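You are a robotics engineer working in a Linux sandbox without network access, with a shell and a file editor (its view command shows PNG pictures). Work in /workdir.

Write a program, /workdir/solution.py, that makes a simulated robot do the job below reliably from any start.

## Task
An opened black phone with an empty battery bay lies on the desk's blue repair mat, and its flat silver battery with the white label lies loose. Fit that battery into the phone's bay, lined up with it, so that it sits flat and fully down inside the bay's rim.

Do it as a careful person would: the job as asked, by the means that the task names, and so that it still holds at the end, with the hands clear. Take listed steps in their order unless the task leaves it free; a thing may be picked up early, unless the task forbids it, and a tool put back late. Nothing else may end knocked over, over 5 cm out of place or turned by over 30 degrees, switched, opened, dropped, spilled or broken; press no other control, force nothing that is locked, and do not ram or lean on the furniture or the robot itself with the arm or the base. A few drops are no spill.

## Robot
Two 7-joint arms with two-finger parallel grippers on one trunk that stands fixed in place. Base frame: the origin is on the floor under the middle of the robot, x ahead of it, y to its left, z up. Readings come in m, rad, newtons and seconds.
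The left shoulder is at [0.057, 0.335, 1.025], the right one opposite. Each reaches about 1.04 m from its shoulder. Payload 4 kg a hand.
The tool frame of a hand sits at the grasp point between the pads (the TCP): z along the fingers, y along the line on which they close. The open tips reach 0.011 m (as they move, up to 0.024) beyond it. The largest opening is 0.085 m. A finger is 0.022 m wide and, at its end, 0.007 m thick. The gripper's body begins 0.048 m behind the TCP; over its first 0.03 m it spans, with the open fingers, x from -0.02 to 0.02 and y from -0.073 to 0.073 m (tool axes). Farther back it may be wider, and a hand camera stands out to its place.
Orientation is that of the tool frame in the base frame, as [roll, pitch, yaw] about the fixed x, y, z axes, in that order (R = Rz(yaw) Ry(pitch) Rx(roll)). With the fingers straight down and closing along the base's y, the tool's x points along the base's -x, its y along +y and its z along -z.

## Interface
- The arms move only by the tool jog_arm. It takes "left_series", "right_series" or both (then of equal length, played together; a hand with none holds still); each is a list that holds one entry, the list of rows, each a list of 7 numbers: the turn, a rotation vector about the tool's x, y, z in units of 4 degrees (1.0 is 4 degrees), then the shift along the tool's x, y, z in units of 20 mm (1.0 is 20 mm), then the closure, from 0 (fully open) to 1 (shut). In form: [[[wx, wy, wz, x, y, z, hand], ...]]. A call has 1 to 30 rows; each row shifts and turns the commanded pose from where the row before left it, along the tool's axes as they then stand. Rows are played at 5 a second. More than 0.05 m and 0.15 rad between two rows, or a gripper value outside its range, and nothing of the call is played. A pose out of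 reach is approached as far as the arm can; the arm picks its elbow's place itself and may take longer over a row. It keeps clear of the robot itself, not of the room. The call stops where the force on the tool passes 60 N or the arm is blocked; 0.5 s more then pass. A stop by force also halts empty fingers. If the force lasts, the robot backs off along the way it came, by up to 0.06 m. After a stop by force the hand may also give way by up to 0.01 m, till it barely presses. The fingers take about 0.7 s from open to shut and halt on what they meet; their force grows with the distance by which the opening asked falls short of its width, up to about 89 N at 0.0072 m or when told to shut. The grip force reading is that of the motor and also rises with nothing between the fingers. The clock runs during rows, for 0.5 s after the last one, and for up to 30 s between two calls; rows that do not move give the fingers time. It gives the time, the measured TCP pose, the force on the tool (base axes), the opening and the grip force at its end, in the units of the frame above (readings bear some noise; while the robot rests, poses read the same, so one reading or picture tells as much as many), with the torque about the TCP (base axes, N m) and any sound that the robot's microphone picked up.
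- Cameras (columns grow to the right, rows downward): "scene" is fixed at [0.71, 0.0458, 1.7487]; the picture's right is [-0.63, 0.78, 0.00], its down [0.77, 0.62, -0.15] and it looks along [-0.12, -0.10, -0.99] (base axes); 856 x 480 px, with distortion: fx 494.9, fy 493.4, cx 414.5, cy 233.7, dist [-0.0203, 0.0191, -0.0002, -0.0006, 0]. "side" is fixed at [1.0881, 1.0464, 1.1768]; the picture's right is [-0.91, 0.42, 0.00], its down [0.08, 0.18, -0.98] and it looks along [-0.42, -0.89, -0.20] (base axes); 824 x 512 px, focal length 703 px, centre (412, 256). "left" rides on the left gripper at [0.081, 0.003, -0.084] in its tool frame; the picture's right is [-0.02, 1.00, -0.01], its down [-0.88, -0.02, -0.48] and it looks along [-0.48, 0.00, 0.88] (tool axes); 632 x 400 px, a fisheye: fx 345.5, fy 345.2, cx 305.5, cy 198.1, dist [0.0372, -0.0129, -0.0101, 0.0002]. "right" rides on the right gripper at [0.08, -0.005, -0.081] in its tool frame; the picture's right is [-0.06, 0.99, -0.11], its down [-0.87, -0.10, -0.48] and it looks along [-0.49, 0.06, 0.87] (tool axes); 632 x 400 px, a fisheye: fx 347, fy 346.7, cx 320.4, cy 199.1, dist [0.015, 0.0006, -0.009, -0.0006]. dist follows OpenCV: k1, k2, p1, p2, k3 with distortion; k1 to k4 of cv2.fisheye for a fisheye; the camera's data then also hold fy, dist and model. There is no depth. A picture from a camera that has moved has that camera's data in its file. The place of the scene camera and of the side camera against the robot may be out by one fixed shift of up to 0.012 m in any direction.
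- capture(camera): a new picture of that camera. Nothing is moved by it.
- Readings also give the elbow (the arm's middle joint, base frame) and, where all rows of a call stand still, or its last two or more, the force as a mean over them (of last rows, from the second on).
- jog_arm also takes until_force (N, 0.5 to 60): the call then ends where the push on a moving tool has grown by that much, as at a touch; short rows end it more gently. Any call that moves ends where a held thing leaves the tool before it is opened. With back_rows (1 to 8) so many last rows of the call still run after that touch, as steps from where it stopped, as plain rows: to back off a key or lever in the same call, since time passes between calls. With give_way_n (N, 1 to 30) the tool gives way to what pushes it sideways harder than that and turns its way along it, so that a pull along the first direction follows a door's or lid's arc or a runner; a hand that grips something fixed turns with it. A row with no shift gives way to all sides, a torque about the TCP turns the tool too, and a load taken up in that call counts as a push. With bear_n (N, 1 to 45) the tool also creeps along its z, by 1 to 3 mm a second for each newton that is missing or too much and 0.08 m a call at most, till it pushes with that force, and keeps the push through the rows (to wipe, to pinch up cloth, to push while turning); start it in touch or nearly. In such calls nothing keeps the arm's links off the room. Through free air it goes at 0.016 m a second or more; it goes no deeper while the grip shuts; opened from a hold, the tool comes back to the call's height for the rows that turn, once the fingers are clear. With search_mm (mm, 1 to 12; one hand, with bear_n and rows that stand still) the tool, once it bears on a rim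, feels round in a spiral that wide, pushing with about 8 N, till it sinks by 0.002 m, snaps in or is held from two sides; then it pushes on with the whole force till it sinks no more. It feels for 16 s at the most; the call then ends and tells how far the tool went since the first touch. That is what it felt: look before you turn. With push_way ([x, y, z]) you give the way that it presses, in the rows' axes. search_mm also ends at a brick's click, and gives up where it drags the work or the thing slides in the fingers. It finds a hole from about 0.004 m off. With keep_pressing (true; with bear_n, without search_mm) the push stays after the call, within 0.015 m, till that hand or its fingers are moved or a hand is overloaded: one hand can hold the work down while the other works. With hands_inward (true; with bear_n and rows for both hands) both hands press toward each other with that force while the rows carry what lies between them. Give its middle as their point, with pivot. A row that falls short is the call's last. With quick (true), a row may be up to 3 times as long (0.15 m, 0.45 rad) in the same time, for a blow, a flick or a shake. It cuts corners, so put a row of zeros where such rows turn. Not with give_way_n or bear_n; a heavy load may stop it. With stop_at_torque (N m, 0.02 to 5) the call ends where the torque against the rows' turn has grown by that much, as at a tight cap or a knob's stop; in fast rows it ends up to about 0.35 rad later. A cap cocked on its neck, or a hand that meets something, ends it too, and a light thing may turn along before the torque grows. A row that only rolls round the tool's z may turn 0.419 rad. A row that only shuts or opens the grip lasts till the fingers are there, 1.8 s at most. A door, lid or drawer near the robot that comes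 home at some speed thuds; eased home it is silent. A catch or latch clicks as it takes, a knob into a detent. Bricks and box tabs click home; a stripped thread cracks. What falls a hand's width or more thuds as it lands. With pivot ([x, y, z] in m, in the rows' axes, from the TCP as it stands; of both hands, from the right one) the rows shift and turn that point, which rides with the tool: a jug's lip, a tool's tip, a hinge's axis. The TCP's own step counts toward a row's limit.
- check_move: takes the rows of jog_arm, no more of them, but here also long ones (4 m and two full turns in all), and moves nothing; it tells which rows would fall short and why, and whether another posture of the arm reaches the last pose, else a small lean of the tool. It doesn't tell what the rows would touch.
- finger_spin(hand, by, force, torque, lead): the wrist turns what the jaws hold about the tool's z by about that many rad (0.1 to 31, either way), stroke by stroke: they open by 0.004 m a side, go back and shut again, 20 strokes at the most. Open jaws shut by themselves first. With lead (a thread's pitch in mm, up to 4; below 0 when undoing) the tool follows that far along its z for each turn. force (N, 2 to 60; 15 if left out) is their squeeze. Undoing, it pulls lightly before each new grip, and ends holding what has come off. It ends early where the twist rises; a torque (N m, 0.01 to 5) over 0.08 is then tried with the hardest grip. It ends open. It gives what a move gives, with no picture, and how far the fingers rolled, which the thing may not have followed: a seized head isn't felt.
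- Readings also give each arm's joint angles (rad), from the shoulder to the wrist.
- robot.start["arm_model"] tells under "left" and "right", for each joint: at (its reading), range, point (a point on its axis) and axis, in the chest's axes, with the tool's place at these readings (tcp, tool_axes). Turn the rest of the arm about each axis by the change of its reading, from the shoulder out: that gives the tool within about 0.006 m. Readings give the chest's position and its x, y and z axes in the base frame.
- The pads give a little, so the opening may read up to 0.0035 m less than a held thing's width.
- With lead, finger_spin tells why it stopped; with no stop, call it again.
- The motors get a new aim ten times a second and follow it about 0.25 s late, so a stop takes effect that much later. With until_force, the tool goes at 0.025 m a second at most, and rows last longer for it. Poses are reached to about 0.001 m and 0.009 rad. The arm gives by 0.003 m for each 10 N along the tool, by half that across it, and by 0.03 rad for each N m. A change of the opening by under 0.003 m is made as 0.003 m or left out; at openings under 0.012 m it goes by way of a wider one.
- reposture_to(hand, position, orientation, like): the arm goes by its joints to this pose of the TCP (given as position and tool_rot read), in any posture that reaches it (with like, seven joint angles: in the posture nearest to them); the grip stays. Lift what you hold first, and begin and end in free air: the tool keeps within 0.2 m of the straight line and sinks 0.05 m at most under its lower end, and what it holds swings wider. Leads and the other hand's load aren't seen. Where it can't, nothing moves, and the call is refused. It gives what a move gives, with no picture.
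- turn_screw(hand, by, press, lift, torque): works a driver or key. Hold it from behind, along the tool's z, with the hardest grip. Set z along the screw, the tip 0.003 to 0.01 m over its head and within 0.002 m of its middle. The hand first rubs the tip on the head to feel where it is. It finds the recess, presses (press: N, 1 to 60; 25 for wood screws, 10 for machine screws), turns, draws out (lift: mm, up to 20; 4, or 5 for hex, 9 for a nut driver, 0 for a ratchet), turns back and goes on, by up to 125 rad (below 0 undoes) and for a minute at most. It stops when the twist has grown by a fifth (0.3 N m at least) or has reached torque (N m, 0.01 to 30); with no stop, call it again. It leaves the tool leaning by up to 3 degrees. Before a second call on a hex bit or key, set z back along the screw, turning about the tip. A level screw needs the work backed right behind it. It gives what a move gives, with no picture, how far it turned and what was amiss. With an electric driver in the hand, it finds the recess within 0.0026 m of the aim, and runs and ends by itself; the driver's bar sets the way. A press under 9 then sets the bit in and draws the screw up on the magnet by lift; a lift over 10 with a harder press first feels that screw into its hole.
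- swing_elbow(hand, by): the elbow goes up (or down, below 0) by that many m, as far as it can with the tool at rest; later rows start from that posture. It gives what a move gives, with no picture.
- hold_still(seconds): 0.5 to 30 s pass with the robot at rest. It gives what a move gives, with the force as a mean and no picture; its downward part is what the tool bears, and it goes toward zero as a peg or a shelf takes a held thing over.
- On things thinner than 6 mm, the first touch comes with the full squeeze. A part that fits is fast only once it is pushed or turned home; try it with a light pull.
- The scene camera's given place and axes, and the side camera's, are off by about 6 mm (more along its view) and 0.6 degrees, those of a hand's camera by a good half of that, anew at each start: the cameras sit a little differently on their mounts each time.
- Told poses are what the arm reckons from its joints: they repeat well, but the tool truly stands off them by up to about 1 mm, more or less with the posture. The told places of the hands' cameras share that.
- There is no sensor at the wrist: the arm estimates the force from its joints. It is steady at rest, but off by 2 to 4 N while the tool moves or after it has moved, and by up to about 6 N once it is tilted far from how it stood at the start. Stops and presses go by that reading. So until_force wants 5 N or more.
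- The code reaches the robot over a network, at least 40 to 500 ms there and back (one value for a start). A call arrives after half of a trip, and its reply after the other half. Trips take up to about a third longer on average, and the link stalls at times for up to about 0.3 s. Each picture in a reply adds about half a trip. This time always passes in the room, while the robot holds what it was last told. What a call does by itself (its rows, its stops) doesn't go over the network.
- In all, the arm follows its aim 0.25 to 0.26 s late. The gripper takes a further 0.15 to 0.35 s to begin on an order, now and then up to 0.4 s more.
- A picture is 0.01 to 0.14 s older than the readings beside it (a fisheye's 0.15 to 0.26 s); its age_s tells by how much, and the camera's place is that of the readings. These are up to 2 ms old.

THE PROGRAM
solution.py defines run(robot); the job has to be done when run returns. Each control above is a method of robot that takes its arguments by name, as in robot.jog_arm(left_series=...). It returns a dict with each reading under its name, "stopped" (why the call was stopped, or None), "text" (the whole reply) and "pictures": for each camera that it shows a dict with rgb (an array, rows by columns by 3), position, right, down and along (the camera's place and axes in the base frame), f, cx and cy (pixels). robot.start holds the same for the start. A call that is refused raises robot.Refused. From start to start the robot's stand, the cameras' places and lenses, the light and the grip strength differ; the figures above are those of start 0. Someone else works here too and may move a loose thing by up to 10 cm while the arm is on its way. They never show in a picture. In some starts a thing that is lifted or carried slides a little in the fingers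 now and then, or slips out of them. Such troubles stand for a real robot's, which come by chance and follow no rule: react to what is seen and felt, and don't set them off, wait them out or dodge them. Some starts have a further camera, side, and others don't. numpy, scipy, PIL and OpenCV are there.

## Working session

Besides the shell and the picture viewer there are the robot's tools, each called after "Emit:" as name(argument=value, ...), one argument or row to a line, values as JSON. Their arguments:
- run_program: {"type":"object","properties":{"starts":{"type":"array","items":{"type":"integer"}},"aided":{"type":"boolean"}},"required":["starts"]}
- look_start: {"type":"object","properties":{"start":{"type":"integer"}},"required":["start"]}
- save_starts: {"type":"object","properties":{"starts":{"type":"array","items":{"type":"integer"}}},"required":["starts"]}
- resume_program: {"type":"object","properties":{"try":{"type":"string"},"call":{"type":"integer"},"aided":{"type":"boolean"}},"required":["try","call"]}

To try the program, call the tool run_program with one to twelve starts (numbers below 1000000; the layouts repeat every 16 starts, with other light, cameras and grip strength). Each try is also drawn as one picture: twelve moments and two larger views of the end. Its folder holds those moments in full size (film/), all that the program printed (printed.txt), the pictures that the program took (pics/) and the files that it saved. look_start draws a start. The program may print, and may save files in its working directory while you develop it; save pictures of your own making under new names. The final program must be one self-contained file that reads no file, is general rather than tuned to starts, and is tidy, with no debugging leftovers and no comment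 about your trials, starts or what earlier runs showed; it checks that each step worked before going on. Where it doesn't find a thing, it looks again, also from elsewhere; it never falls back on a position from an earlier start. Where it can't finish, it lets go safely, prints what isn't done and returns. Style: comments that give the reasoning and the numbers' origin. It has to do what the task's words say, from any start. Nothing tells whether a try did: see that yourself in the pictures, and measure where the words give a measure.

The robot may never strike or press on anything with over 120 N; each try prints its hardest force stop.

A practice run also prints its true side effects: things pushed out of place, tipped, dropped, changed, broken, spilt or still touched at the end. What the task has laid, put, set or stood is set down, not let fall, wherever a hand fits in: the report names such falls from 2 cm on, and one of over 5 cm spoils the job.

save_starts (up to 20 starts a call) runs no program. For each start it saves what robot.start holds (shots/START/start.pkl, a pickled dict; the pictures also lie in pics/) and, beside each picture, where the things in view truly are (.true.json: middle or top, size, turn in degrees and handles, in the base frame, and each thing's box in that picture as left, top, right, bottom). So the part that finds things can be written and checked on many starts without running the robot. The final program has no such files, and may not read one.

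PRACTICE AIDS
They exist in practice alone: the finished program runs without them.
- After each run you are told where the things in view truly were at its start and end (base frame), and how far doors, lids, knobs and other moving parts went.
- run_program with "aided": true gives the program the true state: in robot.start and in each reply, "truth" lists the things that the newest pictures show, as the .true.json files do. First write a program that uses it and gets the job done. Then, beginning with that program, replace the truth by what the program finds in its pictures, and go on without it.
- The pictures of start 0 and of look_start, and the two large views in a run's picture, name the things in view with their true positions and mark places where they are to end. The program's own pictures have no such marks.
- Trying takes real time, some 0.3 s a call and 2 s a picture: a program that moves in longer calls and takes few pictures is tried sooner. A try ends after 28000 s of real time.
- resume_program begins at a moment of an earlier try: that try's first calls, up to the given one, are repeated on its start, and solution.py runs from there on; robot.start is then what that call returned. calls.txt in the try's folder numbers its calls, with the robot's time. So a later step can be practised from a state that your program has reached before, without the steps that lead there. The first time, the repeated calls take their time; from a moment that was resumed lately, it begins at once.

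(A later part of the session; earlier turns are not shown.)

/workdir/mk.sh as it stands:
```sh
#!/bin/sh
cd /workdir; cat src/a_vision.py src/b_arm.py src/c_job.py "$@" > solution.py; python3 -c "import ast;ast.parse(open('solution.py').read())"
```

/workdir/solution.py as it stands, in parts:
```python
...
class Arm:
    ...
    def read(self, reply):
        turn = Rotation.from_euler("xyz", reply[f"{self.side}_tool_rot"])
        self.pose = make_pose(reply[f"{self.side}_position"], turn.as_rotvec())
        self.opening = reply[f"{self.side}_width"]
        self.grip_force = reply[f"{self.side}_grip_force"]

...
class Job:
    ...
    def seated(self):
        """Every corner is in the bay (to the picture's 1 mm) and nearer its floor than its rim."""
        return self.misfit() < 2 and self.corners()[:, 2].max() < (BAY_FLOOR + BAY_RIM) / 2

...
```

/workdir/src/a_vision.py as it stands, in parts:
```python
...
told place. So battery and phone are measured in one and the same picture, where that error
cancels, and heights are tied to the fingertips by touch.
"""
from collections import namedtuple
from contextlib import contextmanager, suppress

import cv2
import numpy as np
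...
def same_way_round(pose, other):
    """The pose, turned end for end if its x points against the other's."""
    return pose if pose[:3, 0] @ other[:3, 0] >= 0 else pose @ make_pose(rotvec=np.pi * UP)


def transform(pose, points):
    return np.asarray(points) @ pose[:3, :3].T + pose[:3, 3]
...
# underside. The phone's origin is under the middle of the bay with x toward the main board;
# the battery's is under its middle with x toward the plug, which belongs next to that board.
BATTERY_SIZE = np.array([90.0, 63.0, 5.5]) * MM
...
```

Emit:
run_program(
  starts=[11,15],
)

```text
start 11: the program ran to its end; ended at 107 s after 59 calls; force stops 0; side effects: none; picture: runs/021_start11/film.png
truly, at the start (base frame, m): old phone battery middle [0.593, 0.59, 0.727], turned -96.0 degrees; phone's battery bay top [0.547, 0.457, 0.727], turned -96.0 degrees; opened phone middle [0.548, 0.467, 0.73], turned -96.0 degrees; computer mouse middle [0.573, 0.185, 0.739], turned -92.0 degrees; mouse wheel middle [0.596, 0.184, 0.742], turned to -0.0 degrees (shut 0.0, open 360.0); mouse pad middle [0.59, 0.163, 0.723], turned -96.0 degrees; yellow-capped screwdriver middle [0.558, 0.359, 0.729], turned -163.0 degrees; cased phone middle [0.697, 0.482, 0.795], turned -94.0 degrees; curved paper cutting middle [0.537, 0.261, 0.725], its own corners [[0.521, 0.261, 0.725], [0.519, 0.257, 0.725], [0.555, 0.254, 0.725], [0.554, 0.268, 0.725]], 100% lying open; microscope focus block middle [0.758, 0.521, 0.892], slid to -0.0001 (shut -0.079, open 0.093); column clamp knob middle [0.753, 0.455, 0.873], turned to 0.0 degrees (shut 0.0, open 90.0); pointed paper cutting middle [0.62, 0.204, 0.725], its own corners [[0.606, 0.207, 0.725], [0.606, 0.194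, 0.725], [0.634, 0.207, 0.725], [0.633, 0.208, 0.725]], 100% lying open; silicone repair mat middle [0.667, 0.538, 0.727], turned -94.0 degrees; bamboo toothbrush middle [0.601, 0.358, 0.731], turned 23.0 degrees; focus knob middle [0.759, 0.535, 0.872], turned to -3.5 degrees (shut -108.0, open 360.0); alcohol bottle cap middle [0.659, 0.769, 0.88], turned -6.0 degrees
truly, at the end (base frame, m): old phone battery middle [0.546, 0.457, 0.73], turned -96.0 degrees; phone's battery bay top [0.547, 0.457, 0.727], turned -96.0 degrees; opened phone middle [0.548, 0.467, 0.73], turned -96.0 degrees; cased phone middle [0.697, 0.482, 0.795], turned -94.0 degrees; yellow-capped screwdriver middle [0.558, 0.359, 0.729], turned -163.0 degrees; bamboo toothbrush middle [0.601, 0.358, 0.731], turned 23.0 degrees; green screwdriver middle [0.604, 0.348, 0.728], turned -160.0 degrees; silicone repair mat middle [0.667, 0.538, 0.727], turned -94.0 degrees; column clamp knob middle [0.753, 0.455, 0.872], turned to 0.0 degrees (shut 0.0, open 90.0); microscope focus block middle [0.758, 0.521, 0.891], slid to -0.0004 (shut -0.079, open 0.093); focus knob middle [0.759, 0.535, 0.871], turned to -13.4 degrees (shut -108.0, open 360.0); bubble wrap sleeve middle [0.713, 0.585, 0.776], its own corners [[0.649, 0.603, 0.726], [0.687, 0.523, 0.726], [0.776, 0.566, 0.827], [0.737, 0.646, 0.827]], 77% lying open; front camera module middle [0.707, 0.363, 0.727], turned -46.0 degrees; long paper cutting middle [0.626, 0.277, 0.724], its own corners [[0.602, 0.303, 0.722], [0.633, 0.241, 0.725], [0.64, 0.249, 0.725], [0.624, 0.303, 0.722]], 100% lying open; flux bottle cap middle [0.761, 0.536, 0.775], turned -96.0 degrees; curved paper cutting middle [0.537, 0.261, 0.725], its own corners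 [[0.521, 0.261, 0.725], [0.519, 0.257, 0.725], [0.555, 0.254, 0.725], [0.554, 0.268, 0.725]], 100% lying open
truly, parts that move: mouse wheel turns from 0 (shut) to 360 (open) degrees: -0 at the start, -0 to -0 on the way, -0 at the end; microscope focus block slides from -79 (shut) to 93 (open) mm: -0.1 at the start, -0.4 to -0.1 on the way, -0.4 at the end; column clamp knob turns from 0 (shut) to 90 (open) degrees: 0 at the start, 0 to 0 on the way, 0 at the end; focus knob turns from -108 (shut) to 360 (open) degrees: -3.5 at the start, -13.4 to -3.5 on the way, -13.4 at the end; right desk drawer slides from 0 (shut) to 287 (open) mm: -0 at the start, -0 to -0 on the way, -0 at the end; left desk drawer slides from 0 (shut) to 287 (open) mm: 0 at the start, 0 to 0 on the way, 0 at the end
Looking again, as the phone is not to be seen under the battery.
The battery sits flat and fully down in the phone's bay.
rel [ 0.47  0.46  2.67 -0.29  0.01 -0.02] k 0.922 drop 5.7 ['pick_up', 'insert', 'pick_up', 'insert']

start 15: the program ran to its end; ended at 114 s after 53 calls; force stops 0; side effects: none; picture: runs/021_start15/film.png
truly, at the start (base frame, m): old phone battery middle [0.825, 0.033, 0.822], turned -133.0 degrees; phone's battery bay top [0.691, -0.055, 0.822], turned -133.0 degrees; computer mouse middle [0.526, -0.319, 0.836], turned -129.0 degrees; curved paper cutting middle [0.546, -0.225, 0.819], its own corners [[0.532, -0.214, 0.819], [0.527, -0.216, 0.819], [0.557, -0.244, 0.819], [0.566, -0.231, 0.819]], 100% lying open; mouse wheel middle [0.546, -0.335, 0.839], turned to -0.0 degrees (shut 0.0, open 360.0); mouse pad middle [0.526, -0.351, 0.817], turned -133.0 degrees; plastic pry sheet middle [0.59, -0.267, 0.819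], its own corners [[0.593, -0.233, 0.819], [0.556, -0.267, 0.819], [0.608, -0.311, 0.819], [0.634, -0.269, 0.819]], 100% lying open; pointed paper cutting middle [0.582, -0.334, 0.819], its own corners [[0.571, -0.322, 0.819], [0.562, -0.333, 0.819], [0.596, -0.342, 0.819], [0.596, -0.34, 0.819]], 100% lying open; long paper cutting middle [0.638, -0.272, 0.818], its own corners [[0.634, -0.232, 0.816], [0.619, -0.31, 0.819], [0.631, -0.307, 0.819], [0.653, -0.248, 0.816]], 100% lying open; yellow-capped screwdriver middle [0.633, -0.151, 0.824], turned 159.0 degrees; opened phone middle [0.699, -0.046, 0.824], turned -133.0 degrees; green screwdriver middle [0.667, -0.193, 0.823], turned 162.0 degrees; bamboo toothbrush middle [0.671, -0.182, 0.826], turned -15.0 degrees; mouse cord middle [0.557, -0.496, 0.824]
truly, at the end (base frame, m): old phone battery middle [0.691, -0.054, 0.824], turned -133.0 degrees; phone's battery bay top [0.691, -0.055, 0.822], turned -133.0 degrees; opened phone middle [0.699, -0.046, 0.824], turned -133.0 degrees; yellow-capped screwdriver middle [0.633, -0.15, 0.824], turned 159.0 degrees; cased phone middle [0.844, -0.136, 0.899], turned -131.0 degrees; bamboo toothbrush middle [0.671, -0.182, 0.826], turned -15.0 degrees; green screwdriver middle [0.667, -0.193, 0.823], turned 162.0 degrees; silicone repair mat middle [0.856, -0.065, 0.821], turned -132.0 degrees; column clamp knob middle [0.876, -0.199, 0.987], turned to 0.0 degrees (shut 0.0, open 90.0); bubble wrap sleeve middle [0.93, -0.054, 0.877], its own corners [[0.885, 0.007, 0.821], [0.864, -0.092, 0.821], [0.974, -0.115, 0.935], [0.994, -0.016, 0.936]], 76% lying open; front camera module middle [0.771, -0.251, 0.821], turned -83.0 degrees; microscope focus block middle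 [0.926, -0.143, 1.009], slid to -0.0006 (shut -0.09, open 0.106); focus knob middle [0.937, -0.132, 0.986], turned to -19.5 degrees (shut -108.0, open 360.0); long paper cutting middle [0.638, -0.272, 0.818], its own corners [[0.634, -0.232, 0.816], [0.619, -0.31, 0.819], [0.631, -0.307, 0.819], [0.653, -0.248, 0.816]], 100% lying open; curved paper cutting middle [0.546, -0.225, 0.819], its own corners [[0.532, -0.214, 0.819], [0.527, -0.216, 0.819], [0.557, -0.244, 0.819], [0.566, -0.231, 0.819]], 100% lying open; SIM card middle [0.778, -0.267, 0.819], turned -111.0 degrees
truly, parts that move: mouse wheel turns from 0 (shut) to 360 (open) degrees: -0 at the start, -0 to -0 on the way, -0 at the end; column clamp knob turns from 0 (shut) to 90 (open) degrees: 0 at the start, 0 to 0 on the way, 0 at the end; microscope focus block slides from -90 (shut) to 106 (open) mm: -0.1 at the start, -0.6 to -0.1 on the way, -0.6 at the end; focus knob turns from -108 (shut) to 360 (open) degrees: -3 at the start, -19.5 to -3 on the way, -19.5 at the end; left desk drawer slides from 0 (shut) to 327 (open) mm: 0 at the start, 0 to 0 on the way, 0 at the end; microscope head slides from -13 (shut) to 42 (open) mm: -0.4 at the start, -0.4 to -0.4 on the way, -0.4 at the end
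Looking again, as the arm stopped in row 9 (right hand): the held thing left the tool; the commanded pose is now the measured one.
The battery sits flat and fully down in the phone's bay.
rel [ 0.88  0.78  2.82 -0.1  -0.15  0.05] k 1.048 drop 0.2 ['pick_up', 'slide_home', 'slide_home']
```

```bash
cd /workdir && python3 - <<'E'
p='src/a_vision.py'; s=open(p).read()
s=s.replace('''cancels, and heights are tied to the fingertips by touch.
''','''cancels, and heights are tied to the fingertips by touch.

The work goes in rounds that each begin with a fresh look, so a slip or a part that was moved
needs no plan of its own. A battery off the phone is picked up, one on the phone is slid in,
one in the bay is pressed down, and the job is done when a look after that shows it seated.
''')
s=s.replace("with x toward the plug, which belongs next to that board.","with x toward the plug.")
s=s.replace('''    """The pose, turned end for end if its x points against the other's."""
''','''    """The pose, turned end for end if its x points against the other's.

    The battery's outline is the same either way, and a leaning hand cannot make a half turn.
    """
''')
open(p,'w').write(s)
E
./mk.sh && awk 'length>100' solution.py; python3 -m pyflakes solution.py 2>&1 | head; wc -l solution.py; grep -n -i -E "start|trial|test|debug|earlier|open\(" solution.py; sed -n '/^# -* moving an arm/,/def read/p' solution.py | tail -32; sed -n '/def feel_down/,/^# -* the job/p' solution.py
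```

```text
python3.13: No module named pyflakes
902 solution.py
151:            for start, end, normal in (np.array(edges[side]) for side in sides):
152:                count = max(1, int(np.linalg.norm(end - start) / self.CELL))
154:                    points.append([*(start + share * (end - start)), z])
275:        # Grain gives slopes of a few grey levels a pixel; the faintest true edge gives over 10.
324:        if support > 0.4:   # a half-caught part comes right from this better start
399:    # The force reading is off by up to 4 N in motion, so 6 N is the lightest sure touch.
408:        self.shoulder = np.add(robot.start["chest position"], (0.057, sideways, 0))
409:        self.read(robot.start)
    # gripper's 11 mm beyond the TCP when open and 24 mm when shut. They are 22 mm wide.
    beyond = np.sqrt(0.0571 ** 2 - (opening / 2 - 0.005) ** 2) - 0.032
    return place @ down @ make_pose((0.011, 0, -beyond))


class Arm:
    """One arm, moved along straight lines to poses in the base frame."""

    FULL_OPENING = 0.085
    ROW_TURN, ROW_SHIFT = np.radians(4), 0.02   # the units of jog_arm
    MOVING_ROWS, STILL_ROWS = 28, 2             # of its 30 rows, two let the arm come to rest
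    GRID, GRID_TURN = 1 * MM, 0.009             # how finely poses are reached
    # Of the 1.04 m reach, 0.31 m lie beyond the wrist; 1 cm of the rest is kept in hand.
    HAND_LENGTH, WRIST_REACH = 0.31, 0.72
    # From 25 degrees of lean the camera is about over what is held; beyond 50 the box on the
    # back of the hand comes near the desk.
    LEANS = np.radians(np.arange(25, 51))
    # The force reading is off by up to 4 N in motion, so 6 N is the lightest sure touch.
    TOUCH = 6
    IDLE_GRIP = 3   # N; the grip's motor reads less than this at rest with nothing to squeeze
    # Elbow up, and every joint that twists in the middle of its travel.
    EASY_POSTURE = [0.0, 0.5, 0.0, 1.4, 0.0, 1.4, 0.0]

    def __init__(self, robot, side):
        self.robot, self.side = robot, side
        sideways = 0.335 if side == "left" else -0.335
        self.shoulder = np.add(robot.start["chest position"], (0.057, sideways, 0))
        self.read(robot.start)
        self.home = self.pose[:3, 3]
        self.asked_opening = self.FULL_OPENING

    def read(self, reply):
    def feel_down(self, depth, force=TOUCH):
        """Feels for something up to this far below, in short rows. Tells if it touched."""
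        depth += force * 1.5 * MM   # arm and fingers give this much before the stop comes
        return bool(self.glide(shifted(self.pose, -depth * UP), step=MM, until_force=force))

    def rise(self, height):
        self.glide(shifted(self.pose, height * UP), step=0.01)

    def set_opening(self, opening):
        self.asked_opening = opening
        self.play(np.zeros((2, 6)))   # the gripper takes up to 0.75 s to begin

    def face(self, place):
        """Turns the hand on the spot until its camera side points along the place's x.

        This goes by the joints, since the arm may begin with one of them near its stop. If
        there is no room for it, the posture that the arm has must do.
        """
        with suppress(self.robot.Refused):
            self.read(self.robot.reposture_to(
                hand=self.side, position=self.pose[:3, 3].tolist(),
                orientation=[np.pi, 0.0, float(heading_of(place))], like=self.EASY_POSTURE))

    def draw_back(self):
        """Gets out of the way: plumb, above where the hand began and toward its shoulder."""
        aside = self.home + (self.shoulder - self.home) * (0.25, 0.25, 0) + 0.1 * UP
        self.glide(hand_pose(make_pose(aside, heading_of(self.pose) * UP), 0, self.opening))

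    def peer_at(self, point):
        """Aims the camera at a point on the desk, from far enough off to take in the whole mat."""
        x, y, _ = point - self.shoulder
        place = make_pose(point, np.arctan2(y, x) * UP) @ make_pose((-0.25, 0, 0.25))
        self.face(place)
        self.glide(hand_pose(place, self.LEANS[-1], self.opening))


# ---------------------------------------------------------------- the job
```

Emit:
run_program(
  starts=[123456,234561,345618,456787,567892,678901,789014,890119,24680,13577,97530,86427],
)

```text
start 123456: the program ran to its end; ended at 65 s after 32 calls; force stops 0; side effects: none; picture: runs/022_start123456/film.png
truly, at the start (base frame, m): old phone battery middle [0.864, 0.088, 0.82], turned -136.0 degrees; phone's battery bay top [0.729, 0.007, 0.819], turned -136.0 degrees; computer mouse middle [0.556, -0.246, 0.833], turned -132.0 degrees; mouse wheel middle [0.576, -0.263, 0.836], turned to 0.0 degrees (shut 0.0, open 360.0); curved paper cutting middle [0.58, -0.155, 0.817], its own corners [[0.566, -0.143, 0.817], [0.561, -0.145, 0.817], [0.59, -0.173, 0.817], [0.599, -0.161, 0.817]], 100% lying open; mouse pad middle [0.555, -0.277, 0.815], turned -136.0 degrees; plastic pry sheet middle [0.621, -0.197, 0.817], its own corners [[0.625, -0.164, 0.817], [0.588, -0.196, 0.817], [0.637, -0.241, 0.817], [0.665, -0.201, 0.817]], 100% lying open; pointed paper cutting middle [0.61, -0.263, 0.817], its own corners [[0.6, -0.251, 0.817], [0.591, -0.261, 0.817], [0.624, -0.271, 0.817], [0.624, -0.27, 0.817]], 100% lying open; long paper cutting middle [0.668, -0.205, 0.816], its own corners [[0.666, -0.165, 0.814], [0.648, -0.241, 0.817], [0.66, -0.239, 0.817], [0.684, -0.181, 0.814]],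 100% lying open; yellow-capped screwdriver middle [0.668, -0.085, 0.821], turned 157.0 degrees; mouse cord middle [0.58, -0.421, 0.822]; green screwdriver middle [0.7, -0.128, 0.821], turned 160.0 degrees; bamboo toothbrush middle [0.704, -0.117, 0.824], turned -17.0 degrees
truly, at the end (base frame, m): old phone battery middle [0.728, 0.007, 0.822], turned -135.0 degrees; phone's battery bay top [0.729, 0.007, 0.819], turned -136.0 degrees; opened phone middle [0.737, 0.015, 0.822], turned -136.0 degrees; yellow-capped screwdriver middle [0.668, -0.085, 0.821], turned 157.0 degrees; cased phone middle [0.876, -0.079, 0.896], turned -134.0 degrees; bamboo toothbrush middle [0.704, -0.117, 0.824], turned -17.0 degrees; green screwdriver middle [0.7, -0.128, 0.821], turned 160.0 degrees; silicone repair mat middle [0.89, -0.01, 0.819], turned -134.0 degrees; column clamp knob middle [0.905, -0.142, 0.982], turned to 0.0 degrees (shut 0.0, open 90.0); bubble wrap sleeve middle [0.964, -0.002, 0.874], its own corners [[0.921, 0.06, 0.819], [0.897, -0.037, 0.819], [1.004, -0.064, 0.931], [1.028, 0.033, 0.932]], 76% lying open; microscope focus block middle [0.956, -0.089, 1.004], slid to -0.0003 (shut -0.088, open 0.104); front camera module middle [0.799, -0.189, 0.819], turned -86.0 degrees; focus knob middle [0.967, -0.079, 0.981], turned to -7.3 degrees (shut -108.0, open 360.0); long paper cutting middle [0.668, -0.205, 0.816], its own corners [[0.666, -0.165, 0.814], [0.648, -0.241, 0.817], [0.66, -0.239, 0.817], [0.684, -0.181, 0.814]], 100% lying open; curved paper cutting middle [0.58, -0.155, 0.817], its own corners [[0.566, -0.143, 0.817], [0.561, -0.145, 0.817], [0.59, -0.173, 0.817], [0.599, -0.161, 0.817]], 100% lying open; SIM card middle [0.805, -0.205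, 0.817], turned -114.0 degrees
truly, parts that move: mouse wheel turns from 0 (shut) to 360 (open) degrees: 0 at the start, 0 to 0 on the way, 0 at the end; column clamp knob turns from 0 (shut) to 90 (open) degrees: 0 at the start, 0 to 0 on the way, 0 at the end; microscope focus block slides from -88 (shut) to 104 (open) mm: -0.1 at the start, -0.3 to -0.1 on the way, -0.3 at the end; focus knob turns from -108 (shut) to 360 (open) degrees: -3.1 at the start, -7.3 to -3.1 on the way, -7.3 at the end; left desk drawer slides from 0 (shut) to 322 (open) mm: -0 at the start, -0 to -0 on the way, 0 at the end
The battery sits flat and fully down in the phone's bay.

start 234561: the program ran to its end; ended at 65 s after 35 calls; force stops 0; side effects: none; picture: runs/022_start234561/film.png
truly, at the start (base frame, m): old phone battery middle [0.841, 0.081, 0.823], turned -134.0 degrees; phone's battery bay top [0.706, -0.005, 0.823], turned -134.0 degrees; curved paper cutting middle [0.56, -0.172, 0.82], its own corners [[0.545, -0.161, 0.82], [0.541, -0.163, 0.82], [0.57, -0.191, 0.82], [0.579, -0.178, 0.82]], 100% lying open; computer mouse middle [0.538, -0.265, 0.837], turned -130.0 degrees; mouse wheel middle [0.558, -0.282, 0.84], turned to -0.0 degrees (shut 0.0, open 360.0); plastic pry sheet middle [0.603, -0.214, 0.82], its own corners [[0.606, -0.18, 0.82], [0.569, -0.214, 0.82], [0.62, -0.258, 0.82], [0.647, -0.217, 0.82]], 100% lying open; mouse pad middle [0.538, -0.297, 0.818], turned -134.0 degrees; yellow-capped screwdriver middle [0.647, -0.099, 0.825], turned 158.0 degrees; pointed paper cutting middle [0.593, -0.281, 0.82], its own corners [[0.583, -0.269, 0.82], [0.573, -0.28, 0.82], [0.607, -0.289, 0.82], [0.608, -0.287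, 0.82]], 100% lying open; long paper cutting middle [0.65, -0.221, 0.819], its own corners [[0.647, -0.18, 0.817], [0.631, -0.258, 0.82], [0.643, -0.255, 0.82], [0.666, -0.196, 0.817]], 100% lying open; bamboo toothbrush middle [0.685, -0.131, 0.827], turned -16.0 degrees; green screwdriver middle [0.681, -0.142, 0.825], turned 161.0 degrees; opened phone middle [0.714, 0.004, 0.826], turned -134.0 degrees; mouse cord middle [0.567, -0.442, 0.825]; front camera module middle [0.783, -0.201, 0.822], turned -84.0 degrees; SIM card middle [0.789, -0.217, 0.82], turned -112.0 degrees
truly, at the end (base frame, m): old phone battery middle [0.706, -0.005, 0.826], turned -134.0 degrees; phone's battery bay top [0.706, -0.005, 0.823], turned -134.0 degrees; opened phone middle [0.714, 0.004, 0.826], turned -134.0 degrees; yellow-capped screwdriver middle [0.647, -0.099, 0.825], turned 158.0 degrees; cased phone middle [0.858, -0.088, 0.9], turned -132.0 degrees; bamboo toothbrush middle [0.685, -0.131, 0.827], turned -16.0 degrees; green screwdriver middle [0.681, -0.142, 0.825], turned 161.0 degrees; silicone repair mat middle [0.87, -0.017, 0.823], turned -133.0 degrees; column clamp knob middle [0.888, -0.151, 0.988], turned to 0.0 degrees (shut 0.0, open 90.0); bubble wrap sleeve middle [0.945, -0.008, 0.878], its own corners [[0.9, 0.054, 0.822], [0.878, -0.045, 0.822], [0.987, -0.069, 0.936], [1.009, 0.03, 0.937]], 76% lying open; front camera module middle [0.783, -0.201, 0.822], turned -84.0 degrees; microscope focus block middle [0.94, -0.096, 1.01], slid to -0.0003 (shut -0.089, open 0.105); focus knob middle [0.95, -0.085, 0.987], turned to -10.1 degrees (shut -108.0, open 360.0); long paper cutting middle [0.65, -0.221, 0.819], its own corners [[0.647, -0.18, 0.817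], [0.631, -0.258, 0.82], [0.643, -0.255, 0.82], [0.666, -0.196, 0.817]], 100% lying open; curved paper cutting middle [0.56, -0.172, 0.82], its own corners [[0.545, -0.161, 0.82], [0.541, -0.163, 0.82], [0.57, -0.191, 0.82], [0.579, -0.178, 0.82]], 100% lying open; SIM card middle [0.789, -0.217, 0.82], turned -112.0 degrees
truly, parts that move: mouse wheel turns from 0 (shut) to 360 (open) degrees: -0 at the start, -0 to -0 on the way, -0 at the end; column clamp knob turns from 0 (shut) to 90 (open) degrees: 0 at the start, 0 to 0 on the way, 0 at the end; microscope focus block slides from -89 (shut) to 105 (open) mm: -0.1 at the start, -0.3 to -0.1 on the way, -0.3 at the end; focus knob turns from -108 (shut) to 360 (open) degrees: -3.1 at the start, -10.1 to -3.1 on the way, -10.1 at the end; left desk drawer slides from 0 (shut) to 326 (open) mm: 0 at the start, 0 to 0 on the way, 0 at the end
The battery sits flat and fully down in the phone's bay.

start 345618: the program ran to its end; ended at 63 s after 33 calls; force stops 0; side effects: none; picture: runs/022_start345618/film.png
truly, at the start (base frame, m): old phone battery middle [0.812, 0.017, 0.839], turned -137.0 degrees; phone's battery bay top [0.671, -0.064, 0.839], turned -137.0 degrees; curved paper cutting middle [0.513, -0.228, 0.836], its own corners [[0.499, -0.215, 0.836], [0.494, -0.217, 0.836], [0.523, -0.247, 0.836], [0.533, -0.235, 0.836]], 100% lying open; computer mouse middle [0.487, -0.322, 0.853], turned -133.0 degrees; plastic pry sheet middle [0.555, -0.273, 0.836], its own corners [[0.56, -0.238, 0.836], [0.521, -0.271, 0.836], [0.57, -0.318, 0.836], [0.6, -0.278, 0.836]], 100% lying open; mouse pad middle [0.485, -0.354, 0.834], turned -137.0 degrees; pointed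 paper cutting middle [0.542, -0.34, 0.836], its own corners [[0.532, -0.328, 0.836], [0.522, -0.338, 0.836], [0.556, -0.349, 0.836], [0.557, -0.348, 0.836]], 100% lying open; yellow-capped screwdriver middle [0.606, -0.157, 0.841], turned 155.0 degrees; long paper cutting middle [0.603, -0.282, 0.835], its own corners [[0.602, -0.24, 0.832], [0.582, -0.318, 0.836], [0.594, -0.317, 0.836], [0.62, -0.257, 0.833]], 100% lying open; bamboo toothbrush middle [0.643, -0.191, 0.843], turned -18.0 degrees; green screwdriver middle [0.638, -0.203, 0.84], turned 159.0 degrees; opened phone middle [0.679, -0.056, 0.841], turned -137.0 degrees
truly, at the end (base frame, m): old phone battery middle [0.671, -0.064, 0.841], turned -137.0 degrees; phone's battery bay top [0.671, -0.064, 0.839], turned -137.0 degrees; opened phone middle [0.68, -0.056, 0.841], turned -137.0 degrees; yellow-capped screwdriver middle [0.606, -0.157, 0.841], turned 155.0 degrees; cased phone middle [0.822, -0.156, 0.917], turned -135.0 degrees; bamboo toothbrush middle [0.643, -0.191, 0.843], turned -18.0 degrees; green screwdriver middle [0.638, -0.203, 0.84], turned 159.0 degrees; silicone repair mat middle [0.837, -0.085, 0.838], turned -135.0 degrees; column clamp knob middle [0.85, -0.222, 1.007], turned to 0.0 degrees (shut 0.0, open 90.0); front camera module middle [0.739, -0.268, 0.838], turned -87.0 degrees; bubble wrap sleeve middle [0.914, -0.078, 0.895], its own corners [[0.871, -0.013, 0.838], [0.844, -0.113, 0.838], [0.955, -0.143, 0.954], [0.981, -0.043, 0.955]], 76% lying open; microscope focus block middle [0.904, -0.168, 1.029], slid to -0.0003 (shut -0.091, open 0.108); focus knob middle [0.916, -0.157, 1.006], turned to -10.8 degrees (shut -108.0, open 360.0); long paper cutting middle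 [0.603, -0.282, 0.835], its own corners [[0.602, -0.24, 0.832], [0.582, -0.318, 0.836], [0.594, -0.317, 0.836], [0.62, -0.257, 0.833]], 100% lying open; curved paper cutting middle [0.513, -0.228, 0.836], its own corners [[0.499, -0.215, 0.836], [0.494, -0.217, 0.836], [0.523, -0.247, 0.836], [0.533, -0.235, 0.836]], 100% lying open; SIM card middle [0.745, -0.285, 0.836], turned -115.0 degrees
truly, parts that move: column clamp knob turns from 0 (shut) to 90 (open) degrees: 0 at the start, 0 to 0 on the way, 0 at the end; microscope focus block slides from -91 (shut) to 108 (open) mm: -0.1 at the start, -0.3 to -0.1 on the way, -0.3 at the end; focus knob turns from -108 (shut) to 360 (open) degrees: -3.6 at the start, -10.8 to -3.6 on the way, -10.8 at the end; left desk drawer slides from 0 (shut) to 333 (open) mm: 0 at the start, 0 to 0 on the way, 0 at the end
The battery sits flat and fully down in the phone's bay.

start 456787: the program ran to its end; ended at 61 s after 34 calls; force stops 0; side effects: none; picture: runs/022_start456787/film.png
truly, at the start (base frame, m): old phone battery middle [0.874, 0.0, 0.84], turned -139.0 degrees; phone's battery bay top [0.729, -0.074, 0.84], turned -139.0 degrees; computer mouse middle [0.534, -0.324, 0.854], turned -135.0 degrees; curved paper cutting middle [0.564, -0.231, 0.837], its own corners [[0.551, -0.218, 0.837], [0.546, -0.22, 0.837], [0.574, -0.251, 0.837], [0.584, -0.239, 0.837]], 100% lying open; mouse pad middle [0.531, -0.356, 0.835], turned -139.0 degrees; plastic pry sheet middle [0.604, -0.278, 0.837], its own corners [[0.61, -0.244, 0.837], [0.57, -0.275, 0.837], [0.618, -0.324, 0.837], [0.649, -0.285, 0.837]], 100% lying open; pointed paper cutting middle [0.588, -0.345, 0.837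], its own corners [[0.579, -0.332, 0.837], [0.568, -0.342, 0.837], [0.602, -0.355, 0.837], [0.603, -0.353, 0.837]], 100% lying open; long paper cutting middle [0.652, -0.289, 0.836], its own corners [[0.652, -0.247, 0.834], [0.629, -0.325, 0.837], [0.641, -0.324, 0.837], [0.67, -0.265, 0.834]], 100% lying open; yellow-capped screwdriver middle [0.661, -0.165, 0.842], turned 153.0 degrees; bamboo toothbrush middle [0.695, -0.201, 0.845], turned -21.0 degrees; green screwdriver middle [0.69, -0.212, 0.842], turned 156.0 degrees; mouse cord middle [0.546, -0.506, 0.842]
truly, at the end (base frame, m): old phone battery middle [0.728, -0.074, 0.843], turned -139.0 degrees; phone's battery bay top [0.729, -0.074, 0.84], turned -139.0 degrees; opened phone middle [0.738, -0.067, 0.843], turned -139.0 degrees; yellow-capped screwdriver middle [0.661, -0.165, 0.842], turned 153.0 degrees; cased phone middle [0.876, -0.173, 0.922], turned -137.0 degrees; bamboo toothbrush middle [0.695, -0.201, 0.845], turned -21.0 degrees; green screwdriver middle [0.69, -0.212, 0.842], turned 156.0 degrees; silicone repair mat middle [0.895, -0.103, 0.84], turned -138.0 degrees; column clamp knob middle [0.901, -0.24, 1.009], turned to 0.0 degrees (shut 0.0, open 90.0); bubble wrap sleeve middle [0.971, -0.099, 0.896], its own corners [[0.932, -0.032, 0.839], [0.9, -0.131, 0.839], [1.009, -0.166, 0.956], [1.04, -0.067, 0.956]], 76% lying open; front camera module middle [0.789, -0.281, 0.839], turned -89.0 degrees; microscope focus block middle [0.958, -0.189, 1.031], slid to -0.0004 (shut -0.091, open 0.108); curved paper cutting middle [0.564, -0.231, 0.837], its own corners [[0.551, -0.218, 0.837], [0.546, -0.22, 0.837], [0.574, -0.251, 0.837], [0.584, -0.239, 0.837]], 100% lying open; long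 paper cutting middle [0.652, -0.289, 0.836], its own corners [[0.652, -0.247, 0.834], [0.629, -0.325, 0.837], [0.641, -0.324, 0.837], [0.67, -0.265, 0.834]], 100% lying open; focus knob middle [0.97, -0.179, 1.007], turned to -11.0 degrees (shut -108.0, open 360.0); SIM card middle [0.794, -0.299, 0.838], turned -117.0 degrees
truly, parts that move: column clamp knob turns from 0 (shut) to 90 (open) degrees: 0 at the start, 0 to 0 on the way, 0 at the end; microscope focus block slides from -91 (shut) to 108 (open) mm: -0.2 at the start, -0.4 to -0.2 on the way, -0.4 at the end; focus knob turns from -108 (shut) to 360 (open) degrees: -4.7 at the start, -11 to -4.7 on the way, -11 at the end; left desk drawer slides from 0 (shut) to 333 (open) mm: 0 at the start, 0 to 0 on the way, 0 at the end; right screw box lid turns from 0 (shut) to 110 (open) degrees: -0 at the start, -0 to -0 on the way, -0 at the end
The battery sits flat and fully down in the phone's bay.

start 567892: the program ran to its end; ended at 67 s after 33 calls; force stops 0; side effects: none; picture: runs/022_start567892/film.png
truly, at the start (base frame, m): old phone battery middle [0.83, 0.014, 0.737], turned -134.0 degrees; phone's battery bay top [0.712, -0.063, 0.737], turned -134.0 degrees; mouse wheel middle [0.583, -0.309, 0.752], turned to 0.0 degrees (shut 0.0, open 360.0); computer mouse middle [0.566, -0.294, 0.749], turned -130.0 degrees; mouse pad middle [0.566, -0.322, 0.733], turned -134.0 degrees; curved paper cutting middle [0.584, -0.212, 0.734], its own corners [[0.571, -0.202, 0.734], [0.567, -0.204, 0.734], [0.594, -0.228, 0.734], [0.601, -0.217, 0.734]], 100% lying open; pointed paper cutting middle [0.614, -0.307, 0.734], its own corners [[0.605, -0.297, 0.734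], [0.597, -0.307, 0.734], [0.627, -0.314, 0.734], [0.627, -0.313, 0.734]], 100% lying open; plastic pry sheet middle [0.622, -0.249, 0.734], its own corners [[0.625, -0.219, 0.734], [0.592, -0.249, 0.734], [0.638, -0.287, 0.734], [0.661, -0.251, 0.734]], 100% lying open; long paper cutting middle [0.664, -0.254, 0.733], its own corners [[0.661, -0.218, 0.731], [0.648, -0.287, 0.734], [0.658, -0.285, 0.734], [0.678, -0.232, 0.732]], 100% lying open; yellow-capped screwdriver middle [0.661, -0.147, 0.739], turned 159.0 degrees; mouse cord middle [0.596, -0.449, 0.739]; green screwdriver middle [0.691, -0.184, 0.738], turned 162.0 degrees; bamboo toothbrush middle [0.694, -0.174, 0.741], turned -15.0 degrees; laptop's AltGr key middle [0.718, -0.467, 0.8], slid to -0.0 (shut 0.0, open 0.001); laptop's Menu key middle [0.704, -0.481, 0.8], slid to -0.0 (shut 0.0, open 0.001); laptop's Space key middle [0.759, -0.423, 0.8], slid to -0.0 (shut 0.0, open 0.001)
truly, at the end (base frame, m): old phone battery middle [0.712, -0.064, 0.739], turned -134.0 degrees; phone's battery bay top [0.712, -0.063, 0.737], turned -134.0 degrees; opened phone middle [0.72, -0.056, 0.739], turned -134.0 degrees; yellow-capped screwdriver middle [0.661, -0.147, 0.739], turned 159.0 degrees; cased phone middle [0.846, -0.135, 0.805], turned -132.0 degrees; bamboo toothbrush middle [0.694, -0.174, 0.741], turned -15.0 degrees; green screwdriver middle [0.691, -0.184, 0.738], turned 162.0 degrees; silicone repair mat middle [0.857, -0.073, 0.737], turned -132.0 degrees; column clamp knob middle [0.874, -0.191, 0.882], turned to 0.0 degrees (shut 0.0, open 90.0); microscope focus block middle [0.918, -0.142, 0.901], slid to -0.0003 (shut -0.079, open 0.093); focus knob middle [0.928, -0.132, 0.881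], turned to -8.9 degrees (shut -108.0, open 360.0); bubble wrap sleeve middle [0.922, -0.064, 0.786], its own corners [[0.883, -0.01, 0.736], [0.864, -0.097, 0.736], [0.961, -0.118, 0.836], [0.979, -0.03, 0.837]], 77% lying open; front camera module middle [0.781, -0.236, 0.736], turned -84.0 degrees; long paper cutting middle [0.664, -0.254, 0.733], its own corners [[0.661, -0.218, 0.731], [0.648, -0.287, 0.734], [0.658, -0.285, 0.734], [0.678, -0.232, 0.732]], 100% lying open; curved paper cutting middle [0.584, -0.212, 0.734], its own corners [[0.571, -0.202, 0.734], [0.567, -0.204, 0.734], [0.594, -0.228, 0.734], [0.601, -0.217, 0.734]], 100% lying open; SIM card middle [0.787, -0.25, 0.735], turned -112.0 degrees
truly, parts that move: mouse wheel turns from 0 (shut) to 360 (open) degrees: 0 at the start, 0 to 0 on the way, 0 at the end; laptop's AltGr key slides from 0 (shut) to 1 (open) mm: -0 at the start, -0 to -0 on the way, -0 at the end; laptop's Menu key slides from 0 (shut) to 1 (open) mm: -0 at the start, -0 to -0 on the way, -0 at the end; laptop's Space key slides from 0 (shut) to 1 (open) mm: -0 at the start, -0 to -0 on the way, -0 at the end; laptop's Del key slides from 0 (shut) to 1 (open) mm: -0 at the start, -0 to -0 on the way, -0 at the end; column clamp knob turns from 0 (shut) to 90 (open) degrees: 0 at the start, 0 to 0 on the way, 0 at the end; microscope focus block slides from -79 (shut) to 93 (open) mm: -0.1 at the start, -0.3 to -0.1 on the way, -0.3 at the end; focus knob turns from -108 (shut) to 360 (open) degrees: -3.5 at the start, -8.9 to -3.5 on the way, -8.9 at the end
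The battery sits flat and fully down in the phone's bay.

start 678901: the program ran to its end; ended at 71 s after 31 calls; force stops 0; side effects: none; picture: runs/022_start678901/film.png
truly, at the start (base frame, m): old phone battery middle [0.822, -0.033, 0.742], turned -137.0 degrees; phone's battery bay top [0.696, -0.104, 0.741], turned -137.0 degrees; mouse wheel middle [0.55, -0.348, 0.757], turned to 0.0 degrees (shut 0.0, open 360.0); computer mouse middle [0.533, -0.332, 0.754], turned -133.0 degrees; mouse pad middle [0.531, -0.36, 0.737], turned -137.0 degrees; pointed paper cutting middle [0.582, -0.348, 0.739], its own corners [[0.573, -0.337, 0.739], [0.564, -0.347, 0.739], [0.595, -0.356, 0.739], [0.595, -0.354, 0.739]], 100% lying open; plastic pry sheet middle [0.593, -0.289, 0.739], its own corners [[0.598, -0.258, 0.739], [0.563, -0.287, 0.739], [0.607, -0.329, 0.739], [0.633, -0.294, 0.739]], 100% lying open; curved paper cutting middle [0.557, -0.249, 0.739], its own corners [[0.544, -0.238, 0.739], [0.54, -0.24, 0.739], [0.565, -0.266, 0.739], [0.574, -0.255, 0.739]], 100% lying open; long paper cutting middle [0.636, -0.297, 0.738], its own corners [[0.635, -0.26, 0.736], [0.617, -0.329, 0.739], [0.628, -0.328, 0.739], [0.651, -0.275, 0.736]], 100% lying open; mouse cord middle [0.541, -0.498, 0.744]; laptop's AltGr key middle [0.678, -0.517, 0.806], slid to -0.0 (shut 0.0, open 0.001); laptop's Menu key middle [0.663, -0.531, 0.806], slid to -0.0 (shut 0.0, open 0.001); laptop's Del key middle [0.649, -0.544, 0.806], slid to -0.0 (shut 0.0, open 0.001); laptop's Space key middle [0.723, -0.475, 0.806], slid to -0.0 (shut 0.0, open 0.001); laptop's Left key middle [0.634, -0.558, 0.806], slid to -0.0 (shut 0.0, open 0.001);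 laptop middle [0.708, -0.486, 0.797], turned -137.0 degrees
truly, at the end (base frame, m): old phone battery middle [0.696, -0.104, 0.744], turned -137.0 degrees; phone's battery bay top [0.697, -0.104, 0.741], turned -137.0 degrees; opened phone middle [0.704, -0.097, 0.744], turned -137.0 degrees; yellow-capped screwdriver middle [0.639, -0.187, 0.743], turned 155.0 degrees; cased phone middle [0.829, -0.186, 0.813], turned -135.0 degrees; bamboo toothbrush middle [0.671, -0.217, 0.746], turned -19.0 degrees; green screwdriver middle [0.667, -0.227, 0.743], turned 158.0 degrees; silicone repair mat middle [0.844, -0.123, 0.741], turned -136.0 degrees; column clamp knob middle [0.854, -0.245, 0.891], turned to 0.0 degrees (shut 0.0, open 90.0); microscope focus block middle [0.903, -0.198, 0.91], slid to -0.0003 (shut -0.081, open 0.095); focus knob middle [0.913, -0.188, 0.89], turned to -7.9 degrees (shut -108.0, open 360.0); bubble wrap sleeve middle [0.911, -0.118, 0.792], its own corners [[0.874, -0.06, 0.741], [0.85, -0.148, 0.741], [0.947, -0.175, 0.844], [0.971, -0.087, 0.844]], 77% lying open; front camera module middle [0.757, -0.285, 0.741], turned -87.0 degrees; long paper cutting middle [0.636, -0.297, 0.738], its own corners [[0.635, -0.26, 0.736], [0.617, -0.329, 0.739], [0.628, -0.328, 0.739], [0.651, -0.275, 0.736]], 100% lying open; curved paper cutting middle [0.557, -0.249, 0.739], its own corners [[0.544, -0.238, 0.739], [0.54, -0.24, 0.739], [0.565, -0.266, 0.739], [0.574, -0.255, 0.739]], 100% lying open; SIM card middle [0.762, -0.3, 0.739], turned -115.0 degrees
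truly, parts that move: mouse wheel turns from 0 (shut) to 360 (open) degrees: 0 at the start, 0 to 0 on the way, 0 at the end; laptop's AltGr key slides from 0 (shut) to 1 (open) mm: -0 at the start, -0 to -0 on the way, -0 at the end; laptop's Menu key slides from 0 (shut) to 1 (open) mm: -0 at the start, -0 to -0 on the way, -0 at the end; laptop's Del key slides from 0 (shut) to 1 (open) mm: -0 at the start, -0 to -0 on the way, -0 at the end; laptop's Space key slides from 0 (shut) to 1 (open) mm: -0 at the start, -0 to -0 on the way, -0 at the end; laptop's Left key slides from 0 (shut) to 1 (open) mm: -0 at the start, -0 to -0 on the way, -0 at the end; column clamp knob turns from 0 (shut) to 90 (open) degrees: 0 at the start, 0 to 0 on the way, 0 at the end; microscope focus block slides from -81 (shut) to 95 (open) mm: -0.1 at the start, -0.3 to -0.1 on the way, -0.3 at the end
The battery sits flat and fully down in the phone's bay.

start 789014: the program ran to its end; ended at 84 s after 50 calls; force stops 0; side effects: none; picture: runs/022_start789014/film.png
truly, at the start (base frame, m): old phone battery middle [0.818, 0.166, 0.732], turned -128.0 degrees; phone's battery bay top [0.708, 0.079, 0.731], turned -128.0 degrees; mouse wheel middle [0.603, -0.176, 0.747], turned to 0.0 degrees (shut 0.0, open 360.0); computer mouse middle [0.584, -0.163, 0.744], turned -124.0 degrees; mouse pad middle [0.587, -0.191, 0.728], turned -128.0 degrees; pointed paper cutting middle [0.633, -0.172, 0.729], its own corners [[0.623, -0.163, 0.729], [0.616, -0.173, 0.729], [0.646, -0.178, 0.729], [0.647, -0.176, 0.729]], 100% lying open; curved paper cutting middle [0.595, -0.08, 0.729], its own corners [[0.581, -0.071, 0.729], [0.577, -0.074, 0.729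], [0.605, -0.095, 0.729], [0.612, -0.083, 0.729]], 100% lying open; plastic pry sheet middle [0.636, -0.113, 0.729], its own corners [[0.635, -0.083, 0.729], [0.606, -0.116, 0.729], [0.655, -0.15, 0.729], [0.674, -0.112, 0.729]], 100% lying open; long paper cutting middle [0.678, -0.114, 0.728], its own corners [[0.672, -0.079, 0.726], [0.664, -0.148, 0.729], [0.675, -0.145, 0.729], [0.689, -0.092, 0.726]], 100% lying open; mouse cord middle [0.624, -0.315, 0.733]; laptop's Menu key middle [0.738, -0.335, 0.794], slid to -0.0 (shut 0.0, open 0.001); laptop's AltGr key middle [0.75, -0.32, 0.794], slid to -0.0 (shut 0.0, open 0.001); laptop's Down key middle [0.702, -0.381, 0.794], slid to -0.0 (shut 0.0, open 0.001); laptop's Right key middle [0.691, -0.396, 0.794], slid to -0.0 (shut 0.0, open 0.001); yellow-capped screwdriver middle [0.665, -0.008, 0.733], turned 164.0 degrees; laptop's Comma key middle [0.759, -0.338, 0.802], slid to -0.0 (shut 0.0, open 0.001)
truly, at the end (base frame, m): old phone battery middle [0.708, 0.08, 0.734], turned -129.0 degrees; phone's battery bay top [0.708, 0.079, 0.731], turned -128.0 degrees; opened phone middle [0.714, 0.087, 0.734], turned -128.0 degrees; yellow-capped screwdriver middle [0.665, -0.008, 0.733], turned 164.0 degrees; cased phone middle [0.847, 0.02, 0.801], turned -126.0 degrees; bamboo toothbrush middle [0.7, -0.033, 0.736], turned -10.0 degrees; green screwdriver middle [0.698, -0.043, 0.733], turned 167.0 degrees; silicone repair mat middle [0.852, 0.083, 0.731], turned -127.0 degrees; column clamp knob middle [0.88, -0.032, 0.876], turned to 0.0 degrees (shut 0.0, open 90.0); microscope focus block middle [0.92, 0.02, 0.895], slid to -0.0004 (shut -0.079, open 0.092); focus knob middle [0.928, 0.031, 0.875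], turned to -13.8 degrees (shut -108.0, open 360.0); bubble wrap sleeve middle [0.916, 0.098, 0.78], its own corners [[0.872, 0.148, 0.731], [0.861, 0.06, 0.731], [0.959, 0.048, 0.831], [0.969, 0.136, 0.831]], 77% lying open; front camera module middle [0.792, -0.086, 0.731], turned -78.0 degrees; long paper cutting middle [0.678, -0.114, 0.728], its own corners [[0.672, -0.079, 0.726], [0.664, -0.148, 0.729], [0.675, -0.145, 0.729], [0.689, -0.092, 0.726]], 100% lying open; curved paper cutting middle [0.595, -0.08, 0.729], its own corners [[0.581, -0.071, 0.729], [0.577, -0.074, 0.729], [0.605, -0.095, 0.729], [0.612, -0.083, 0.729]], 100% lying open; SIM card middle [0.799, -0.099, 0.729], turned -106.0 degrees
truly, parts that move: mouse wheel turns from 0 (shut) to 360 (open) degrees: 0 at the start, 0 to 0 on the way, 0 at the end; laptop's Menu key slides from 0 (shut) to 1 (open) mm: -0 at the start, -0 to -0 on the way, -0 at the end; laptop's AltGr key slides from 0 (shut) to 1 (open) mm: -0 at the start, -0 to -0 on the way, -0 at the end; laptop's Down key slides from 0 (shut) to 1 (open) mm: -0 at the start, -0 to -0 on the way, -0 at the end; laptop's Right key slides from 0 (shut) to 1 (open) mm: -0 at the start, -0 to -0 on the way, -0 at the end; laptop's Comma key slides from 0 (shut) to 1 (open) mm: -0 at the start, -0 to -0 on the way, -0 at the end; column clamp knob turns from 0 (shut) to 90 (open) degrees: 0 at the start, 0 to 0 on the way, 0 at the end; microscope focus block slides from -79 (shut) to 92 (open) mm: -0.1 at the start, -0.4 to -0.1 on the way, -0.4 at the end
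Looking again, as the arm stopped in row 5 (right hand): the held thing left the tool; the commanded pose is now the measured one.
The battery sits flat and fully down in the phone's bay.

start 890119: the program ran to its end; ended at 86 s after 48 calls; force stops 0; side effects: none; picture: runs/022_start890119/film.png
truly, at the start (base frame, m): old phone battery middle [0.604, 0.615, 0.831], turned -97.0 degrees; phone's battery bay top [0.549, 0.466, 0.831], turned -97.0 degrees; opened phone middle [0.551, 0.477, 0.834], turned -97.0 degrees; computer mouse middle [0.574, 0.159, 0.845], turned -93.0 degrees; mouse pad middle [0.593, 0.134, 0.827], turned -97.0 degrees; curved paper cutting middle [0.535, 0.245, 0.828], its own corners [[0.516, 0.246, 0.828], [0.514, 0.241, 0.828], [0.554, 0.237, 0.828], [0.554, 0.252, 0.828]], 100% lying open; yellow-capped screwdriver middle [0.56, 0.356, 0.833], turned -165.0 degrees; pointed paper cutting middle [0.626, 0.181, 0.828], its own corners [[0.611, 0.183, 0.828], [0.611, 0.168, 0.828], [0.642, 0.184, 0.828], [0.642, 0.185, 0.828]], 100% lying open; plastic pry sheet middle [0.594, 0.238, 0.828], its own corners [[0.576, 0.266, 0.828], [0.567, 0.218, 0.828], [0.634, 0.213, 0.828], [0.631, 0.262, 0.828]], 100% lying open; bamboo toothbrush middle [0.608, 0.353, 0.835], turned 22.0 degrees; green screwdriver middle [0.612, 0.342, 0.833], turned -161.0 degrees; silicone repair mat middle [0.687, 0.555, 0.831], turned -95.0 degrees; cased phone middle [0.719, 0.491, 0.911], turned -95.0 degrees; mouse cord middle [0.703, 0.036, 0.833]; long paper cutting middle [0.635, 0.261, 0.827], its own corners [[0.608, 0.292, 0.825], [0.643, 0.221, 0.828], [0.651, 0.23, 0.828], [0.633, 0.29, 0.825]], 100% lying open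; glass dish middle [0.648, -0.166, 0.839], turned -97.0 degrees
truly, at the end (base frame, m): old phone battery middle [0.549, 0.465, 0.834], turned -96.0 degrees; phone's battery bay top [0.549, 0.466, 0.831], turned -97.0 degrees; opened phone middle [0.551, 0.477, 0.834], turned -97.0 degrees; yellow-capped screwdriver middle [0.56, 0.356, 0.833], turned -165.0 degrees; cased phone middle [0.719, 0.491, 0.911], turned -95.0 degrees; bamboo toothbrush middle [0.608, 0.353, 0.835], turned 22.0 degrees; green screwdriver middle [0.612, 0.342, 0.833], turned -161.0 degrees; chip middle [0.692, 0.435, 0.829], turned -97.0 degrees; silicone repair mat middle [0.687, 0.555, 0.831], turned -95.0 degrees; board connector middle [0.714, 0.384, 0.829], turned -67.0 degrees; column clamp knob middle [0.782, 0.46, 0.995], turned to 0.0 degrees (shut 0.0, open 90.0); front camera module middle [0.728, 0.357, 0.83], turned -47.0 degrees; bubble wrap sleeve middle [0.74, 0.607, 0.886], its own corners [[0.667, 0.629, 0.83], [0.709, 0.538, 0.83], [0.81, 0.584, 0.943], [0.768, 0.676, 0.944]], 77% lying open; microscope focus block middle [0.789, 0.534, 1.017], slid to -0.0004 (shut -0.089, open 0.105); focus knob middle [0.791, 0.549, 0.994], turned to -12.2 degrees (shut -108.0, open 360.0); long paper cutting middle [0.635, 0.261, 0.827], its own corners [[0.608, 0.292, 0.825], [0.643, 0.221, 0.828], [0.651, 0.23, 0.828], [0.633, 0.29, 0.825]], 100% lying open
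truly, parts that move: column clamp knob turns from 0 (shut) to 90 (open) degrees: 0 at the start, 0 to 0 on the way, 0 at the end; microscope focus block slides from -89 (shut) to 105 (open) mm: -0.1 at the start, -0.4 to -0.1 on the way, -0.4 at the end; focus knob turns from -108 (shut) to 360 (open) degrees: -3.2 at the start, -12.2 to -3.2 on the way, -12.2 at the end; left desk drawer slides from 0 (shut) to 324 (open) mm: 0 at the start, 0 to 0 on the way, 0 at the end; right screw box lid turns from 0 (shut) to 110 (open) degrees: -0 at the start, -0 to -0 on the way, -0 at the end
Looking again, as the arm stopped in row 4 (left hand): the held thing left the tool; the commanded pose is now the measured one.
The battery sits flat and fully down in the phone's bay.

start 24680: the program ran to its end; ended at 64 s after 32 calls; force stops 0; side effects: none; picture: runs/022_start24680/film.png
truly, at the start (base frame, m): old phone battery middle [0.802, 0.048, 0.843], turned -134.0 degrees; phone's battery bay top [0.666, -0.039, 0.843], turned -134.0 degrees; curved paper cutting middle [0.518, -0.209, 0.84], its own corners [[0.503, -0.198, 0.84], [0.499, -0.2, 0.84], [0.529, -0.228, 0.84], [0.538, -0.215, 0.84]], 100% lying open; computer mouse middle [0.496, -0.303, 0.857], turned -130.0 degrees; mouse wheel middle [0.517, -0.32, 0.861], turned to -0.0 degrees (shut 0.0, open 360.0); plastic pry sheet middle [0.562, -0.252, 0.841], its own corners [[0.564, -0.217, 0.841], [0.527, -0.251, 0.841], [0.579, -0.296, 0.841], [0.606, -0.255, 0.841]], 100% lying open; mouse pad middle [0.496, -0.335, 0.839], turned -134.0 degrees; pointed paper cutting middle [0.552, -0.319, 0.84], its own corners [[0.542, -0.307, 0.84], [0.532, -0.318, 0.84],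 [0.567, -0.327, 0.84], [0.567, -0.325, 0.84]], 100% lying open; yellow-capped screwdriver middle [0.607, -0.135, 0.845], turned 158.0 degrees; long paper cutting middle [0.61, -0.258, 0.839], its own corners [[0.606, -0.217, 0.837], [0.591, -0.295, 0.841], [0.603, -0.293, 0.84], [0.626, -0.233, 0.837]], 100% lying open; bamboo toothbrush middle [0.644, -0.167, 0.848], turned -16.0 degrees; green screwdriver middle [0.641, -0.178, 0.845], turned 162.0 degrees; opened phone middle [0.674, -0.031, 0.846], turned -134.0 degrees; mouse cord middle [0.526, -0.483, 0.845]; front camera module middle [0.744, -0.238, 0.843], turned -84.0 degrees; SIM card middle [0.751, -0.254, 0.841], turned -112.0 degrees
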